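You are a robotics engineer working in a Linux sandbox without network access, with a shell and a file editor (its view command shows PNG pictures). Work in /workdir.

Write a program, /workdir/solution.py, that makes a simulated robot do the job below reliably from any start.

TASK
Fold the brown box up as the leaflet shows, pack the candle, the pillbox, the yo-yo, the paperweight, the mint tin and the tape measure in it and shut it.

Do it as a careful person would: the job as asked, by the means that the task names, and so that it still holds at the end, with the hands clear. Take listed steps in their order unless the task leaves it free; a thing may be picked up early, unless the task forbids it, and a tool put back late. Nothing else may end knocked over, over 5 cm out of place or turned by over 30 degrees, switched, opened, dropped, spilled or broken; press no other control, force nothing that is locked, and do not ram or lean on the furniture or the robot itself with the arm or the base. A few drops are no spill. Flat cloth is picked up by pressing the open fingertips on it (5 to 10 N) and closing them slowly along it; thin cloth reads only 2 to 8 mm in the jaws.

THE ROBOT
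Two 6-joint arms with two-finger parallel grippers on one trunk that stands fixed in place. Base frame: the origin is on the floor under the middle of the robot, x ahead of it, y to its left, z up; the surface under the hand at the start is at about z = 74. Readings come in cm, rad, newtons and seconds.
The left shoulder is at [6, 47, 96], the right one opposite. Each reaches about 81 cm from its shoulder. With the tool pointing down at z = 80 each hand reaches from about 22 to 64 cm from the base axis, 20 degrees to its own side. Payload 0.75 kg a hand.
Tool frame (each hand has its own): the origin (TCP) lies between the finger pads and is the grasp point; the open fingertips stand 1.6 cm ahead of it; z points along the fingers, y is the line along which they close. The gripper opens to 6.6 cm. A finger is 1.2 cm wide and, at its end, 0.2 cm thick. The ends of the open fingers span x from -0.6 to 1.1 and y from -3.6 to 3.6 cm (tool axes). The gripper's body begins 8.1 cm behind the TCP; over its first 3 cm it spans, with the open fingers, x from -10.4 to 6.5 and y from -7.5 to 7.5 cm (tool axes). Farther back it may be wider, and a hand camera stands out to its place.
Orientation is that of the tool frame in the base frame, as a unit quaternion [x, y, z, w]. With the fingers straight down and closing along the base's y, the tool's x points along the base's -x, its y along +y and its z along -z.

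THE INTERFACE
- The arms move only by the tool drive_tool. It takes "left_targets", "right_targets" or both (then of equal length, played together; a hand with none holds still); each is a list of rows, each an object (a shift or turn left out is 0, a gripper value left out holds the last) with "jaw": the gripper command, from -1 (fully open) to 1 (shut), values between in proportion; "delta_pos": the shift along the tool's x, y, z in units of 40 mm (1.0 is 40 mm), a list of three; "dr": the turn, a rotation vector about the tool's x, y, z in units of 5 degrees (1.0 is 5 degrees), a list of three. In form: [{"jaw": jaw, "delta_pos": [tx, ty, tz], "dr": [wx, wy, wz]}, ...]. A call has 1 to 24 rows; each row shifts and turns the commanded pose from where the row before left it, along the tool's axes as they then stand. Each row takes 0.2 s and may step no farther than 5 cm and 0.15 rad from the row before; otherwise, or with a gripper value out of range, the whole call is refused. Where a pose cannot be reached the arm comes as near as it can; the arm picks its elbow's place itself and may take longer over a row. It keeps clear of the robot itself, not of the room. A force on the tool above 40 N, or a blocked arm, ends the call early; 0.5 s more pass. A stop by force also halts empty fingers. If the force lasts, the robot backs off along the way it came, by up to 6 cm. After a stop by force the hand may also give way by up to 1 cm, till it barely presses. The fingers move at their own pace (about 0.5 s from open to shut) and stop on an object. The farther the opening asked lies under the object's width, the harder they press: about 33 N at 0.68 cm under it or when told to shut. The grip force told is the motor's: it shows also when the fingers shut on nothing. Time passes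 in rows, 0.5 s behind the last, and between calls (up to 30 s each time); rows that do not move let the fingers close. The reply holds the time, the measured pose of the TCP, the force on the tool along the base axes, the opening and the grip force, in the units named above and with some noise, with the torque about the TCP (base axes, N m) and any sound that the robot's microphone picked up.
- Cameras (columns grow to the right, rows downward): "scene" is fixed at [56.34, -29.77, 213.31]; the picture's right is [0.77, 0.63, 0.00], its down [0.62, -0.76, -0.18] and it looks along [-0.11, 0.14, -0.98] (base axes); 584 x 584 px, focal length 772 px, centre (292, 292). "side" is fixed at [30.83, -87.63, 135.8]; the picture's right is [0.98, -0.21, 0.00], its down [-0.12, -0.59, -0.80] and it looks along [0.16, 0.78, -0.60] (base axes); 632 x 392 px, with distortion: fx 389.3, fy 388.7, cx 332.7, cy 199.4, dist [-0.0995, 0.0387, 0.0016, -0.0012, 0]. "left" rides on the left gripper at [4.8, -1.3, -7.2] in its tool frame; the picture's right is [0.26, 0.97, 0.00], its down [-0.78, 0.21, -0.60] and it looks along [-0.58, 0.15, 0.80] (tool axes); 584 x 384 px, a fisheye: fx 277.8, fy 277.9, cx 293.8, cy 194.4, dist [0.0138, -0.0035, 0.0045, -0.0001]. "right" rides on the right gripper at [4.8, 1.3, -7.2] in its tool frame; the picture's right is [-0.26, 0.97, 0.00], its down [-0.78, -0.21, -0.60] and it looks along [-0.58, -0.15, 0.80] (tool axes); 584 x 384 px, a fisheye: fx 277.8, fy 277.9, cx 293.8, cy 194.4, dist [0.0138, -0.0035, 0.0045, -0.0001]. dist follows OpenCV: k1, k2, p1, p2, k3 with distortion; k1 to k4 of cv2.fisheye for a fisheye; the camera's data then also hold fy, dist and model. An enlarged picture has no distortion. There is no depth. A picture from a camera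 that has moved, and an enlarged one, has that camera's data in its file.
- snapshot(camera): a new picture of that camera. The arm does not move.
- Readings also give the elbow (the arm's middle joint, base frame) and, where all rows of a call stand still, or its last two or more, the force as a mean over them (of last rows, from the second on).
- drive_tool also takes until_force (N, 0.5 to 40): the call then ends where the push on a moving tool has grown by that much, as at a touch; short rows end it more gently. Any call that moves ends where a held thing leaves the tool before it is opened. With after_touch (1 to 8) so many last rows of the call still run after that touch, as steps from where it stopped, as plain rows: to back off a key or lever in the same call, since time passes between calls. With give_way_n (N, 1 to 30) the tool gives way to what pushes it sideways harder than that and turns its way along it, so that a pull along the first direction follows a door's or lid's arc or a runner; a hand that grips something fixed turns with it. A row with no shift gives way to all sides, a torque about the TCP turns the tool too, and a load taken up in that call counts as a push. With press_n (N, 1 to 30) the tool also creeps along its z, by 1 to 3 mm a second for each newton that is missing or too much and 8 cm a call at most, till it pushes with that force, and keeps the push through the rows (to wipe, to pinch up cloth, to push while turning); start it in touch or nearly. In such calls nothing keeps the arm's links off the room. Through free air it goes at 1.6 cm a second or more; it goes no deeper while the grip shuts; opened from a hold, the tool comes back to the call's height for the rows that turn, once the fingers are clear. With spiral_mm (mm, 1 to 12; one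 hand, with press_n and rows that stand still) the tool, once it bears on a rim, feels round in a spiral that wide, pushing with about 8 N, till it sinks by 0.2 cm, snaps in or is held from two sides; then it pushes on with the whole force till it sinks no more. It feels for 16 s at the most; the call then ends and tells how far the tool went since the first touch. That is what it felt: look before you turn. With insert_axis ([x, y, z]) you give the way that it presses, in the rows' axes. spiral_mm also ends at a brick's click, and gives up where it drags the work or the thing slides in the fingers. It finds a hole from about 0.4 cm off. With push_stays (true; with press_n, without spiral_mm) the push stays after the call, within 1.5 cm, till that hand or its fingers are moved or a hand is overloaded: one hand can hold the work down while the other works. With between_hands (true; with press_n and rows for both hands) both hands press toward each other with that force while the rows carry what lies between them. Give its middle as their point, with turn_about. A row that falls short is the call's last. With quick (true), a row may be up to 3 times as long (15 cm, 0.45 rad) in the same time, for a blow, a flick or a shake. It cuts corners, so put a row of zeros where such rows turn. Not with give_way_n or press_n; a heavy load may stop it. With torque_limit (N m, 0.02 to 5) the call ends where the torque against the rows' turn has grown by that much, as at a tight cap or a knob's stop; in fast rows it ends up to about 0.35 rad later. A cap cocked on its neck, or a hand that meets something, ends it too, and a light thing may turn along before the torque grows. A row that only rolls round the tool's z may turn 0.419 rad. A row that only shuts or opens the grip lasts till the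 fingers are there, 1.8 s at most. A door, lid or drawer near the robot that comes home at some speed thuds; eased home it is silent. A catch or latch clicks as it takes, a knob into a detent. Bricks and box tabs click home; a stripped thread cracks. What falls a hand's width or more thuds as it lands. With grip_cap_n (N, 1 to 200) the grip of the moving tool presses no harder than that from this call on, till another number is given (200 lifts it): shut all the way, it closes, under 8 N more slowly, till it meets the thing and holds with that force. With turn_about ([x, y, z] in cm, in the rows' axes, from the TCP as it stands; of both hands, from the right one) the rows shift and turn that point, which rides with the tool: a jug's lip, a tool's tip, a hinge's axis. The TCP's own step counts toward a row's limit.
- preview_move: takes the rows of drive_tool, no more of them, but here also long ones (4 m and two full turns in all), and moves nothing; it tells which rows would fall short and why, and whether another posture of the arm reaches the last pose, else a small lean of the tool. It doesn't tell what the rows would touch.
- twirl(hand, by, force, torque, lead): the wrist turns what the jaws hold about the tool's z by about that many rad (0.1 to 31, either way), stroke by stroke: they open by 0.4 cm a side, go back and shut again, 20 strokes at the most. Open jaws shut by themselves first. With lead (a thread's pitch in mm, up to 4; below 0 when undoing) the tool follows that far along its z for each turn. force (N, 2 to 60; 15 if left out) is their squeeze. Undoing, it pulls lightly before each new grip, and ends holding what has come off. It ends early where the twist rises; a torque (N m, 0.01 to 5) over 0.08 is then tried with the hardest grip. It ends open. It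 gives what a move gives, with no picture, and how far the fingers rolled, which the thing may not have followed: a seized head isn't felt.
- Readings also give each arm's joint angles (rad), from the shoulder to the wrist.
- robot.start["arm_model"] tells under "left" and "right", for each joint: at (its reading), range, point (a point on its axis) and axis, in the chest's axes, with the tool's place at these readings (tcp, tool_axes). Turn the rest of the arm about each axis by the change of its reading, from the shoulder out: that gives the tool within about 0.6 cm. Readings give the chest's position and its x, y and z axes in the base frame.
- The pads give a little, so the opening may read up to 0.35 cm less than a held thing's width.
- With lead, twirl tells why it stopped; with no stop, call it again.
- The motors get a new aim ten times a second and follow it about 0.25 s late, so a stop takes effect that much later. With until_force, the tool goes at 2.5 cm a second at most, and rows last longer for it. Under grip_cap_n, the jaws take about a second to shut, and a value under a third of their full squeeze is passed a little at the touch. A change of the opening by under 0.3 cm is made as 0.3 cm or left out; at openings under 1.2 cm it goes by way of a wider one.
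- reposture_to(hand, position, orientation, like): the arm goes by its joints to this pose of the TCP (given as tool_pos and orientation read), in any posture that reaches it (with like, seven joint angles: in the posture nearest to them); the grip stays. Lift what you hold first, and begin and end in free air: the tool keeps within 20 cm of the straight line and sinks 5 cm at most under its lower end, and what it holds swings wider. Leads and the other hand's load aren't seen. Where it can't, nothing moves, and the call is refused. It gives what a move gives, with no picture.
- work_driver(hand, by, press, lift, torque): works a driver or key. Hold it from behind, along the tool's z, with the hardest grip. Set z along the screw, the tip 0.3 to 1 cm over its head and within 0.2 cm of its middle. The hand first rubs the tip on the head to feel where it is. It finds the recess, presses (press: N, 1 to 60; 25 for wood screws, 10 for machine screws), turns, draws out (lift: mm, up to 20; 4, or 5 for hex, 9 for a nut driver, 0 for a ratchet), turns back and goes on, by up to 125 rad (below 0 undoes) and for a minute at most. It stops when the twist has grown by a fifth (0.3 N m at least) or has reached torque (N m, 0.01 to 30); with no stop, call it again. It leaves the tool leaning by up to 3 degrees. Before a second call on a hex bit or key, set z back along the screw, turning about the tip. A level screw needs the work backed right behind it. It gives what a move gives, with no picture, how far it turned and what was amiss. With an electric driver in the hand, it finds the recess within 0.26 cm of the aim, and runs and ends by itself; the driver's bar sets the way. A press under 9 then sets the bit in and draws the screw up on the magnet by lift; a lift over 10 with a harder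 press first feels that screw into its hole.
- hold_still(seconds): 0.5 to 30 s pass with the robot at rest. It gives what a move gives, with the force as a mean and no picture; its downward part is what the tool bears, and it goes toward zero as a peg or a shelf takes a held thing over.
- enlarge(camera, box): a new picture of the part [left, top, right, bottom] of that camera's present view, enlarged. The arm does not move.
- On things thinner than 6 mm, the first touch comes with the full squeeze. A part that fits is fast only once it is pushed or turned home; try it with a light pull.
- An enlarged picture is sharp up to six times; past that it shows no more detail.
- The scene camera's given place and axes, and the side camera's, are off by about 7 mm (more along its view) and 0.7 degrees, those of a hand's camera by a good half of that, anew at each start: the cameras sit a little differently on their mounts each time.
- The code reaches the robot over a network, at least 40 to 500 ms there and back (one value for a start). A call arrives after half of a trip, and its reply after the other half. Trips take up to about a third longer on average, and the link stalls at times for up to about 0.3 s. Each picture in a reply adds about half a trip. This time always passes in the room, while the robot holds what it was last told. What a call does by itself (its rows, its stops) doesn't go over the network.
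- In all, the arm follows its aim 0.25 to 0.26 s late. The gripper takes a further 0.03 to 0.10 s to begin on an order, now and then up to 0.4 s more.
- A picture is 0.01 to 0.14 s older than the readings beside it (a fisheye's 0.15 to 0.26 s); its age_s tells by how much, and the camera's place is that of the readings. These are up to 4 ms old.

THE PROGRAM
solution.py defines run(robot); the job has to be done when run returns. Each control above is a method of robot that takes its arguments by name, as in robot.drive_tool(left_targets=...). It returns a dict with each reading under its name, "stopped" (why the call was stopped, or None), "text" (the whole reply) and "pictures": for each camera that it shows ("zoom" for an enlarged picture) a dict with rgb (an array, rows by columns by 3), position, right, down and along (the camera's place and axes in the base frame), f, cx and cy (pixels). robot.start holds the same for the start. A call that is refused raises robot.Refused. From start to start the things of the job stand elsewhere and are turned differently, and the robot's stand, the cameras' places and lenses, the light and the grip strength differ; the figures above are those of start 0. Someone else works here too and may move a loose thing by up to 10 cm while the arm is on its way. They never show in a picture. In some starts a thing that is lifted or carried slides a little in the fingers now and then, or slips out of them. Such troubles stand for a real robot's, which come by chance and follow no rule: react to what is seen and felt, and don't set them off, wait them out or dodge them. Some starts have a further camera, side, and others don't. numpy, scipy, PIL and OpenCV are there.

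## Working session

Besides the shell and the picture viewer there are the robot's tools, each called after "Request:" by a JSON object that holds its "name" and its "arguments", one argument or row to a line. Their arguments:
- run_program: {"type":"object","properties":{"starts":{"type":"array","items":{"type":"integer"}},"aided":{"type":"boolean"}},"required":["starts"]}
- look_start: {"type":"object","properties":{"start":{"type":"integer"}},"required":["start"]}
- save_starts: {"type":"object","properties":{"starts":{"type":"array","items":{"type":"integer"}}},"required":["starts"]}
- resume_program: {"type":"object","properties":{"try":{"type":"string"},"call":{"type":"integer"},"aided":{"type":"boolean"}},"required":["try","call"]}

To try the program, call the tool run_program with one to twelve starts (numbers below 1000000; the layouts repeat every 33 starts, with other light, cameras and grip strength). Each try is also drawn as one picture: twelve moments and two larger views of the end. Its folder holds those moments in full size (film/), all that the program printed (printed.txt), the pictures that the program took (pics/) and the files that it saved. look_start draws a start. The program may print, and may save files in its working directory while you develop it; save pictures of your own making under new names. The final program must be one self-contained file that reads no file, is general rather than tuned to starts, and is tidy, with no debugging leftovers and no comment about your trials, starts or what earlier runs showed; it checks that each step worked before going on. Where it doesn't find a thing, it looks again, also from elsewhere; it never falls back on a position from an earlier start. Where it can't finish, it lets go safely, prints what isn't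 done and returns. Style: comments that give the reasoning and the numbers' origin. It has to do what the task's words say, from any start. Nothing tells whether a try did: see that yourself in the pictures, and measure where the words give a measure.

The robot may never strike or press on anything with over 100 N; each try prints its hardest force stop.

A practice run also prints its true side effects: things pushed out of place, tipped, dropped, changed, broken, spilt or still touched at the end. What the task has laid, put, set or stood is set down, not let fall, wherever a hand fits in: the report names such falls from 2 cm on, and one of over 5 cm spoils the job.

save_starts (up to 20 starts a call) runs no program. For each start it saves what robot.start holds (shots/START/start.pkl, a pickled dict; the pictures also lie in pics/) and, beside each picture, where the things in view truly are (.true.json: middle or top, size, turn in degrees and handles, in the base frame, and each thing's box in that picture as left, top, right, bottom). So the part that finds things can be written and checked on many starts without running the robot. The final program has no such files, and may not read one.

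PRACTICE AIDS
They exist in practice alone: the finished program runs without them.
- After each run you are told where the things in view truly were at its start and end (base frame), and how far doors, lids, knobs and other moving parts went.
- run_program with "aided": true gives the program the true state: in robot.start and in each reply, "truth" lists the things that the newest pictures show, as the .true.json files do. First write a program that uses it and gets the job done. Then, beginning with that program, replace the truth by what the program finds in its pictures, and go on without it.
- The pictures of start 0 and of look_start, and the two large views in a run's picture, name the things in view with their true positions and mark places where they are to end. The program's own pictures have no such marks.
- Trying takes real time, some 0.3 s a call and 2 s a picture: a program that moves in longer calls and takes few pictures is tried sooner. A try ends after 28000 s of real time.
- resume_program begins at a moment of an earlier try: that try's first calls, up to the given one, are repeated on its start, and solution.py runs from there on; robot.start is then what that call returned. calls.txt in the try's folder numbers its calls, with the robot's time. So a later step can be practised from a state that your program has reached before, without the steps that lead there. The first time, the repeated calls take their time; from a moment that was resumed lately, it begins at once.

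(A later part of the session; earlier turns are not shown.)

```bash
cd /workdir; ls runs/122_start192 | head -50; cat runs/122_start192/out.txt | head -150
```

```text
calls.txt
d001_look.pkl
d002_look.pkl
d003_look.pkl
d004_look.pkl
d005_look.pkl
d006_look.pkl
d007_look.pkl
d008_look.pkl
d009_look.pkl
d010_look.pkl
d011_look.pkl
d012_look.pkl
d013_look.pkl
d014_look.pkl
d015_look.pkl
d016_look.pkl
d017_look.pkl
d018_look.pkl
d019_look.pkl
d020_look.pkl
d021_look.pkl
d022_look.pkl
d023_look.pkl
d024_look.pkl
film
film.png
out.txt
pics
printed.txt
solution.py
state_78.pkl
trace.txt
survey 3 board 551 [45. 31.] hidden 1 [37. 49.] t 13.3
cal right 8 [ 0.01 -0.17  0.05 -1.71  1.03  1.68] [-0.12 -0.14  0.01] t 47.8
  look 43 t55 [44.2 -3.9] -14 
cal left 15 [-0.34 -0.18  0.07  2.35 -0.52 -2.97] [ 0.14 -0.3  -0.01] t 86.8
  look 78 t92 [43.9 -3.6] -14 
STEP 78 folding the near side
  carry to [41. -8.] -13.51622118598466
  look 96 t119 [41.  -7.7] -13 
  look 117 t155 [40.1 -7.8] -12 ns-6
   way r (1, 10, 45) 0.6
  look 138 t193 [39.3 -7.6] -12 ns3
  carry to [41. -8.] -11.619427611147632
  look 156 t218 [40.8 -8. ] -11 
  look 178 t255 [40.  -8.1] -11 ns3
   way r (1, 10, 45) 0.4
  look 199 t292 [39.3 -7.8] -10 ns3
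  carry to [ 42. -10.] -10.49207760303942
  look 216 t316 [41.6 -9.4] -11 
   STOP 232 row 4 (right hand): the force on the tool passed its limit 
Stopped (the force on the tool passed its limit at 40 N); looking again.
  look 242 t355 [41.7 -9.4] -11 ns-6
  look 264 t392 [40.4 -9.5] -10 ns3
  look 285 t428 [40.2 -9.6] -10 ns3
   way r (1, 10, 45) 0.6
  look 308 t467 [39.2 -9.3] -9 ns3
  carry to [ 42. -11.] -8.674007324333692
  look 325 t491 [ 41.6 -10.5] -9 
  look 348 t527 [ 41.6 -10.5] -8 ns3
   STOP 364 row 4 (right hand): the force on the tool passed its limit 
Stopped (the force on the tool passed its limit at 40 N); looking again.
  look 374 t566 [ 42.  -10.5] -9 ns2
  look 399 t606 [ 41.7 -10.6] -9 ns3
  look 424 t646 [ 40.9 -10.7] -9 ns2
  look 445 t682 [ 41.6 -10.8] -9 ns2
  look 466 t718 [ 42.3 -11. ] -9 ns6
  look 487 t755 [ 43.1 -11.1] -9 ns6
  look 511 t794 [ 43.7 -11.3] -10 ns6
  look 534 t832 [ 44.4 -11.5] -10 ns4
  look 555 t869 [ 45.1 -11.7] -10 ns3
Giving up: folding the near side does not take. Not done: folding the near side, folding the far side, turning the near front ear in, turning the near back ear in, turning the far back ear in, turning the far front ear in, folding the wall top, raising the front wall, rolling the inner wall into its slots, folding the far wing, folding the near wing, folding the tuck, squaring the back ears, raising the back wall, packing the candle, the pillbox, the yo-yo, the paperweight, the mint tin, the tape measure, shutting the lid.
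```

```bash
cd /workdir; wc -l s/*.py; cat s/g_steps.py | sed -n 1,420p
```

```text
   227 s/a_geo.py
   262 s/b_arms.py
   191 s/c_box.py
   123 s/d_cam.py
   231 s/e_fit.py
   195 s/f_room.py
   803 s/g_steps.py
   463 s/h_pack.py
   310 s/i_job.py
  2805 total


# ------------------------------------------------------------------------------------------- folding steps
# All poses here are in the box frame. A step tells what room it needs, works, and is judged by the next look.

class Step:
    name = ""
    hinges = ()     # creases that the step may change a lot, in the order in which to look for them
    tries = 4

    def done(self, job):
        raise NotImplementedError

    def will_do(self, job):
        """Whether the job can go on although the tries are used up."""
        return False

    def due(self, box):
        """The step itself, or an earlier one that has come undone."""
        return self

    def needs(self, box):
        raise NotImplementedError

    def run(self, job):
        raise NotImplementedError


def blend(keys, count):
    """`count` + 1 rows spread evenly through a table of key rows."""
    places = np.linspace(0, len(keys) - 1, count + 1)
    return np.array([np.interp(places, range(len(keys)), column) for column in np.transpose(keys)]).T


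def tipped(degrees):
    """Fingers pointing down and by this much toward the box's front."""
    return vec(0, sin(degrees), -cos(degrees))


class Pin:
    """A hand that holds the box down by pressing on a spot of it."""

    def __init__(self, hand, spot, pitches, opening):
        # The fingers close across the box, which turns the hand's bulky side away from the other hand.
        self.need = Need(hand, {k: [hand_at(spot, tipped(k), SIDE[hand] * X, opening)] for k in pitches})

    def press(self, job, glance=False):
        arm, pose = job.arms[self.need.hand], self.need.ways[job.way(self.need)][0]
        job.hover(arm, pose, glance=glance)
        arm.line(job.world(pose), step=1.5)
        arm.bear(23)


class Flap(NamedTuple):
    hinge: np.ndarray
    out: np.ndarray
    length: float
    sign: int


FLAPS = {"far side": Flap(PANELS["far side"].hinge, X, 4.55, -1),
         "near side": Flap(PANELS["near side"].hinge, -X, 4.55, 1),
         "far wing": Flap(PANELS["far wing"].hinge, X, 3.79, -1),
         "near wing": Flap(PANELS["near wing"].hinge, -X, 3.79, 1),
         "tuck": Flap(PANELS["tuck"].hinge, -Y, 3.74, -1),
         "wall top": Flap(vec(0, 13.5, CARD / 2), Y, 4.62, 1)}      # its two creases act as one


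def bend_of(box):
    return box.angles["wall top"] + box.angles["inner wall"]


def resting(bent):
    """The angle to which a crease springs back after it was bent so far."""
    return max(0.55 * bent - 4.6, 0)


class Fold(Step):
    """Fold a flap with one hand: the inner fingertip holds the card down, the outer finger folds."""
    tries = 18
    ROLL = 48           # the hand rolls outward no farther, or its finger rail meets the table
    PAD_LEAN = 6        # a finger's inner face falls back from its tip by this angle

    def __init__(self, hinge, wanted, least, bend_to):
        """The flap is to rest at `wanted` degrees, for which it is bent to `bend_to`."""
        self.name, self.hinges, self.flap = f"folding the {hinge}", (hinge,), FLAPS[hinge]
        self.wanted, self.least, self.bend_to = wanted, least, bend_to
        self.felt = 0.0         # where the flap rests, going by how far the jaws carried it
        self.deeper = 0.02      # by how much the outer fingertip is pressed in farther than the inner one
        # A firm grip keeps the edge on the outer fingertip as the crease breaks. On the front strip it would
        # drag the inner fingertip over the first of the two creases.
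        self.firmly = 11 if hinge == "wall top" else 14.5
        self.lifts = 0          # how many were made in a row
        flap, signs = self.flap, (self.flap.sign, -self.flap.sign)
        self.lifting = Need("right", {
            (sign, lean, top): [self.pose(0.8, k, flap.length + 0.8, sign, lean) for k in (-6, top / 2, top)]
            for lean in (0, 10, -10) for top in (45, 40) for sign in signs})
        self.pinching = Need("right", {(sign, lean): [self.pose(*k, sign, lean) for k in (
            (1.5, 0, WIDE), (1.5, 24, 5.5), (1.5, self.ROLL, 5), (3.9, 0, WIDE), (3.9, self.ROLL, 1))]
            for sign in signs for lean in (0, 10, -10, 18, -18)})

    def angle(self, box):
        """Pictures tell small angles only to about 10 degrees; there the feel decides, unless they belie it.

        Lifts that slipped may have raised the flap all the same, so with each of them the pictures count more."""
        seen = bend_of(box) if self.hinges == ("wall top",) else box.angles[self.hinges[0]]
        doubt = (seen, 9, 4, 0)[min(self.lifts, 3)]
        return seen if seen >= 30 else max(self.felt * (self.felt < 40), seen - doubt, 0)

    def done(self, job):
        return self.angle(job.box) >= self.wanted

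    def will_do(self, job):
        return self.angle(job.box) >= self.least

    def lies_flat(self, box):
        return self.angle(box) < 9      # the edge is then too low for a pad to get under it

    def needs(self, box):
        return [self.lifting, self.pinching] if self.lies_flat(box) else [self.pinching]

    def run(self, job):
        start = self.angle(job.box)
        self.lifts, self.felt = (self.lifts + 1) * self.lies_flat(job.box), 0.0
        if self.lifts:
            self.lift(job, job.right)
        else:
            self.pinch(job, job.right, min(start, 100))

    def pose(self, inset, roll, width, sign, lean, opening=None, rise=0.0):
        """The inner fingertip stands `inset` inside the crease."""
        tip = self.flap.hinge - self.flap.out * inset + UP * CARD / 2
        # A fingertip that rolls or leans stands on its edge or corner, a little higher.
        raised = tip + UP * (rise + 0.15 * sin(roll) + 0.6 * abs(sin(lean)))
        return straddle(raised, self.flap.out, roll, width, sign, opening).pitched(lean * sign, tip)

    @contextlib.contextmanager
    def then_let_go(self, job, arm, inset, rise, sign, lean):
        """However the fold ends, the hand rolls back as it opens. That frees a fingertip which has dug into the
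        card; drawn straight out, it would take the box along."""
        try:
            yield
        finally:
            roll = np.degrees(np.arcsin(sign * arm.pose().R[2, 1]))
            arm.unload(rise)
            arm.cap = 200
            rows = blend([(roll, arm.read("width")), (min(roll, 12), WIDE)], 8 if roll > 30 else 4)
            # The jaws act a row sooner than the arm, and would jab the lower fingertip down.
            arm.follow(job.world(self.pose(inset, k, gap, sign, lean, earlier, rise))
                       for (k, gap), earlier in zip([*rows[1:], rows[-1]], rows[:, 1]))

    def lift(self, job, arm):
        """Pinch the flat flap between its cut edge and a fingertip inside its crease, and roll it up."""
        sign, lean, top = job.way(self.lifting)
        width = min(self.flap.length + 2.1, WIDE)
        # Both tips have to bear: the inner one to hold by friction, the outer one to get all of the 3 mm edge.
        step_down = CARD - 0.03 + self.deeper
        roll = -np.degrees(step_down / width)

        def pose(roll, gap=width, opening=None, rise=0.0):
            inset = (width + gap) / 2 - self.flap.length - 0.45     # the outer tip starts 0.45 cm off the edge
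            return job.world(self.pose(inset, roll, gap, sign, lean, opening, rise + max(-sin(roll) * gap - CARD, 0)))

        job.hover(arm, job.box.own(pose(roll, opening=width)))
        arm.line(pose(roll, rise=0.6))
        arm.settle()
        arm.push = -5 * UP
        arm.line(pose(roll), step=0.4)
        arm.bear(27)
        for _ in range(2):
            roll -= np.degrees(step_down / width + sign * arm.pose().R[2, 1])
            arm.follow([pose(roll)] * 2)
        # While both tips share the push, a harder grip would drag the inner one over the card.
        held = arm.grip(0, cap=11)
        if self.hinges == ("wall top",) and held < self.flap.length + 0.4:
            self.deeper -= 0.03     # the inner wall's crease must not break first; the other would then stay flat
            raise Snag("the inner fingertip slid over the crease")
        with self.then_let_go(job, arm, 0, 0.6, sign, lean):
            # The crease resists most just before it breaks, and more so if hurried, so the first rows are short.
            for goal, rows in ((4, 3), (14, 4), (22, 2), (30, 2), (top, 3)):
                arm.ease_off()
                arm.follow(pose(k, held) for k in np.linspace(roll, goal, rows + 1)[1:])
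                roll, arm.cap = goal, self.firmly
                if goal == 4 and self.lifts > 1 and self.hinges != ("wall top",):
                    arm.stay(4)     # after a slip, the firmer grip gets the second that it needs to build up
                narrowest = min(held, self.flap.length + 0.5) - 0.5 - roll / 60
                if arm.read("width") < narrowest or arm.read("finger_force") < 3:
                    break
                self.felt = resting(1.3 * (roll + 3))   # the flap is a shorter lever than the pinch, and turns more
        if self.felt < 5 and self.hinges != ("wall top",):
            self.deeper, self.firmly = min(self.deeper + 0.02, 0.04), min(self.firmly + 1.5, 19)

    def pinch_plan(self, inset, start):
        """Rows of flap angle, hand roll and opening that keep the flap's edge on one spot of the outer pad."""
        def outer_face(angle):      # root, direction and edge, seen from the inner fingertip
            way = vec(cos(angle), sin(angle))
            root = vec(inset + way[1] * CARD / 2, -(way[0] + 1) * CARD / 2)
            return root, way, root + self.flap.length * way

        spot, roll, rows = min(outer_face(start)[2][1], 2.2), 0.0, []
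        for angle in np.linspace(start, self.bend_to, int(max(self.bend_to - start, 0) / 5) + 2):
            edge = outer_face(min(angle, 125))[2]
            follows = np.arctan2(edge[1], edge[0]) - np.arcsin(min(spot / np.linalg.norm(edge), 0.99))
            roll = min(self.ROLL, max(roll, np.degrees(follows)))
            hand = np.array([(cos(roll), sin(roll)), (-sin(roll), cos(roll))])
            root, way, edge = (hand @ k for k in outer_face(angle))
            width = edge[0] - max(edge[1], 0) * np.tan(np.radians(self.PAD_LEAN))
            if root[1] < 0 < way[1] - 1e-3:     # past upright it is the fingertip that bears on the face
                width = max(width * (edge[1] > 0), root[0] - way[0] * root[1] / way[1])
            # With the flap nearly in line with the pinch, closing would only crush it.
            if rows and (width < 0.5 or (roll == self.ROLL and angle - roll < 42 and angle < 95)):
                break
            rows.append((angle, roll, width))
        return np.array(rows)

    def pinch(self, job, arm, start):
        """Stand the inner fingertip inside the crease and close the outer finger over the raised flap."""
        sign, lean = job.way(self.pinching)
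        if start >= self.wanted - 4:
            self.wanted -= 2        # a crease that comes this near may have given all it can
        inset = min(3.9, WIDE - 0.5 - self.flap.length * cos(start) - sin(start) * CARD / 2)
        plan = self.pinch_plan(inset, start)
        _, roll, width = plan[0]

        def pose(roll, width, opening, rise=0.0):
            return self.pose(inset, roll, width, sign, lean, opening, rise)

        job.hover(arm, pose(roll, WIDE, WIDE))
        arm.line(job.world(pose(roll, WIDE, WIDE, 0.5)))
        arm.settle(0.12, 2)
        arm.push = -5 * UP
        arm.line(job.world(pose(roll, WIDE, WIDE)))
        arm.bear(22)
        arm.cap = 10
        arm.follow(job.world(pose(roll, *k)) for k in blend([(WIDE, WIDE), (width, width - 0.8)], 3)[1:])
        stalled = 0.4 + np.clip(arm.read("width") - width, 0, 0.5)      # the jaws may be off the plan from the start
        with self.then_let_go(job, arm, inset, 0.4, sign, lean):
            for first in range(1, len(plan), 5):
                # The jaws are asked for less than the plan so that they press; the flap holds them back by `lag`.
                part, lag = plan[first:first + 5], np.clip(arm.read("width") - arm.opening, 0, 0.8)
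                asked = np.maximum(part[:, 2] - np.where(part[:, 0] < 100, 0.8, 0.3), 0)
                arm.cap = 10 if part[0, 0] < 100 else 20
                arm.ease_off()
                arm.follow(job.world(pose(roll, min(k + lag, width), k)) for (_, roll, width), k in zip(part, asked))
                angle, roll, width = part[-1]
                if arm.read("width") > width + stalled:
                    break
                if arm.read("finger_force") > 3:
                    self.felt = resting(angle)


class Ear(Step):
    """Turn an ear in: one fingertip stands on the floor and the other swings the ear round it.

    The outer finger leans away at first so that it pushes low; a push at the top would fold the side over."""
    # Heading of the outer finger, roll, opening, share of the lean.
    SWING = blend([(-54, 6, 6.6, 1), (-38, 6, 6.6, 1), (-20, 5, 6.3, 1), (0, 4, 5.3, 0.75), (18, 4, 3.9, 0.33),
                   (33, 4, 2.5, 0), (40, 4, 1.0, 0)], 24)

    def __init__(self, end, place):
        self.name, self.hinges = f"turning the {end} {place} ear in", (f"{end} side", f"{end} {place} ear")
        self.along, self.inward = (Y if place == "front" else -Y), -ENDS[end] * X
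        self.tip = self.along * 5.8 - self.inward * (HALF_WIDTH - 2.2) + UP * CARD
        self.ways = {(first, lean, sign): [self.pose(row, lean, sign) for row in self.SWING[first::4]]
                     for lean in (24, 20) for first in (0, 4) for sign in (1, -1)}

    def pose(self, row, lean, sign, width=None):
        heading, roll, planned, share = row
        tip, width = self.tip + UP * 0.5 * sin(lean * share), width or planned
        pose = straddle(tip, self.along * cos(heading) + self.inward * sin(heading), roll, width, sign, width)
        return pose.pitched(-lean * share * sign * self.inward[0] * self.along[1], tip)

    def done(self, job):
        return job.box.angles[self.hinges[1]] >= 55

    def will_do(self, job):
        return job.box.angles[self.hinges[1]] >= 42

    def needs(self, box):
        """Where room is short the first rows are left out, unless the ear is seen to stand outward."""
        outward = box.angles[self.hinges[1]] < -12
        return [Need("right", {way: poses for way, poses in self.ways.items() if not (outward and way[0])})]

    def run(self, job):
        arm, (first, *way) = job.right, job.way(*self.needs(job.box))
        start, aside = self.pose(self.SWING[first], *way), 0.3 * self.along - 1.1 * self.inward
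        job.hover(arm, start.shifted(aside))
        arm.line(job.world(start.shifted(aside + 0.6 * UP)))
        arm.line(job.world(start.shifted(0.5 * UP)), step=0.6)
        arm.settle(0.15, 2)
        arm.push = -5 * UP
        arm.line(job.world(start))
        arm.bear(21)
        arm.cap = 8
        for last in range(first + 4, len(self.SWING), 4):
            arm.ease_off()
            arm.follow(job.world(self.pose(row, *way)) for row in self.SWING[last - 3:last + 1])
            if arm.read("width") > self.SWING[last, 2] + 0.5:
                break
        arm.follow(job.world(self.pose(self.SWING[last - k], *way, min(WIDE, self.SWING[last, 2] + k)))
                   for k in range(1, 5))
        arm.cap = 200


FRONT_HINGE = PANELS["front wall"].hinge


class RaiseFront(Step):
    """The left finger gets under the bent-up inner wall and swings the whole strip up; the right pins the floor.

    It pushes 7.8 cm from the hinge, since a shorter lever bends the wall's top crease instead."""
    name, hinges = "raising the front wall", ("front wall",)

    def __init__(self):
        self.pin = Pin("right", vec(4, -2, CARD), (20,), 4)
        self.need = Need("left", {(roll, pitch): [self.pose(*k, pitch) for k in [(11.4, 2.5, -40), (10, 0.5, -40)]
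                                                  + self.stroke(roll)[4::2] + self.retreat(roll)]
                                  for pitch in (0, -8, 8) for roll in (-12, -26, -40)})

    @staticmethod
    def stroke(roll):
        """Fingertip from the hinge (y, z) and the hand's roll, which ends as given."""
        return [(8.2, 0.5, -40), (7.9, 1.6, -40)] + [(7.8 * cos(k), 7.8 * sin(k), end) for k, end
                                                     in np.linspace((22, -40), (106, roll), 7)]

    @staticmethod
    def retreat(roll):
        return [(3, 7.8, min(roll, -25)), (6, 7.5, min(roll, -25)), (8, 12, -20)]

    @staticmethod
    def pose(y, z, roll, pitch):
        tip = FRONT_HINGE + vec(0, y, z)
        return straddle_outer(tip, Y, roll, 5.5, 1, 5.5).pitched(pitch, tip)

    def done(self, job):
        wall = job.box.angles["front wall"]
        return wall >= 24 and wall + bend_of(job.box) / 2 >= 40     # pictures confuse the wall's rise with the bend

    def needs(self, box):
        return [self.pin.need, self.need]

    def run(self, job):
        arm, (roll, pitch) = job.left, job.way(self.need)
        end = max(job.box.front_profile()[0][2, 0], 7.5) + 0.7

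        def through(*rows, step):
            arm.line(*(job.world(self.pose(*row, pitch)) for row in rows), step=step)

        self.pin.press(job, glance=True)
        job.hover(arm, self.pose(end + 1.5, 2.5, -40, pitch), glance=False)
        through((end + 1.5, 2.5, -40), (end, 0.5, -40), step=2.5)
        arm.settle()
        through(*self.stroke(roll), step=0.7)
        through(*self.retreat(roll), step=2.5)


class RollFront(Step):
    """The left hand tips the inner wall over and squeezes the roll shut, then presses its tabs into the slots.

    The right holds a side wall upright: its ear then stops the front wall at 90 degrees, as the roll needs."""
    name, hinges = "rolling the inner wall into its slots", ("front wall",)
    tries = 8
    # Inner fingertip from the hinge (y, z) and opening.
    OVER = [(3.5, 6.7, 4), (1.5, 7.3, 4), (-0.5, 7.4, 4)]
    DOWN = [(-2, 7.1, 4.3), (-3.1, 6.1, 4.8), (-3.5, 4.8, 5.2), (-3.5, 3.4, 5.2)]
    IN = [(-3.1, 2.4, 4.4), (-2.9, 2.2, 3.4)]
    # The tabs scrape over the floor, so the squeeze has to act low, yet with the fingertips off the floor.
    LOW = [(-2.5, 1.8, 2.8), (-2.4, 1.1, 2.8), (-2.4, 0.6, 2.8)]
    SQUEEZE = [(-2.4 + 0.2 * k, 0.6, 2.7 - 0.3 * k) for k in range(1, 9)]
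    THICK = ROLL_TOP + CARD

    def __init__(self):
        self.holding = Need("right", {0: [self.hold(90), self.hold(90).shifted(5 * UP)]})
        keys = [(7, 6.3, 4), self.OVER[-1], self.DOWN[-1], self.LOW[-1], self.SQUEEZE[-1]]
        self.need = Need("left", {pitch: [self.pose(*k, pitch) for k in keys] for pitch in (0, -6, 6, -12, 12)})
        self.gathering = Need("left", {pitch: poses + [self.gatherer(k, -36, WIDE, pitch) for k in (15, 95)]
                                       for pitch, poses in self.need.ways.items()})
        self.pressing = Need("left", {(k, sign): [hand_at(vec(0, HALF_DEPTH - 0.5, RIM), tipped(-k), sign * X, 5)]
                                      for k in (0, 10) for sign in (-1, 1)})
        self.presses = 0

    @staticmethod
    def hold(angle):
        return hand_at(PANELS["near side"].hinge - 5 * Y + 1.8 * vec(-cos(angle), 0, sin(angle)), -UP, X)

    def pose(self, y, z, opening, pitch, x=-2.0):
        tip = FRONT_HINGE + vec(x, y, z + 0.5 * abs(sin(pitch)))
        return straddle(tip, Y, 0, max(opening, self.THICK), 1, opening).pitched(pitch, tip)

    @staticmethod
    def gatherer(wall, roll, opening, pitch):
        """The outer fingertip reaches 1 cm under the front wall's top corner, with the wall at this angle."""
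        wall, pad = max(wall, 15), max(wall, 90 + roll)
        tip = FRONT_HINGE + (WALL + 0.1) * vec(0, cos(wall), sin(wall)) - vec(2, cos(pad) - 0.3, sin(pad) - 0.1)
        return straddle_outer(tip, Y, roll, opening, 1, opening).pitched(pitch, tip)

    @staticmethod
    def hangs_over(box):
        """Whether the strip has sprung back from an earlier try."""
        return bend_of(box) >= 65

    def done(self, job):
        return job.box.has(ROLLED) and job.rig.clicks >= 2

    def will_do(self, job):
        return job.box.has(ROLLED)

    def due(self, box):
        """The fingertip has to get under the strip's edge while the other finger stays over the board's things."""
        return self if self.hangs_over(box) or box.front_profile()[0][2, 1] > THING_TOP + 1.6 else RaiseFront()

    def needs(self, box):
        if box.has(ROLLED):
            return [self.need]
        return [self.holding, self.gathering if self.hangs_over(box) else self.need]

    def run(self, job):
        arm, pitch, x = job.left, job.way(self.needs(job.box)[-1]), -2.0
        if job.box.has(ROLLED):
            # A tab that stayed out is worked on from right above it.
```

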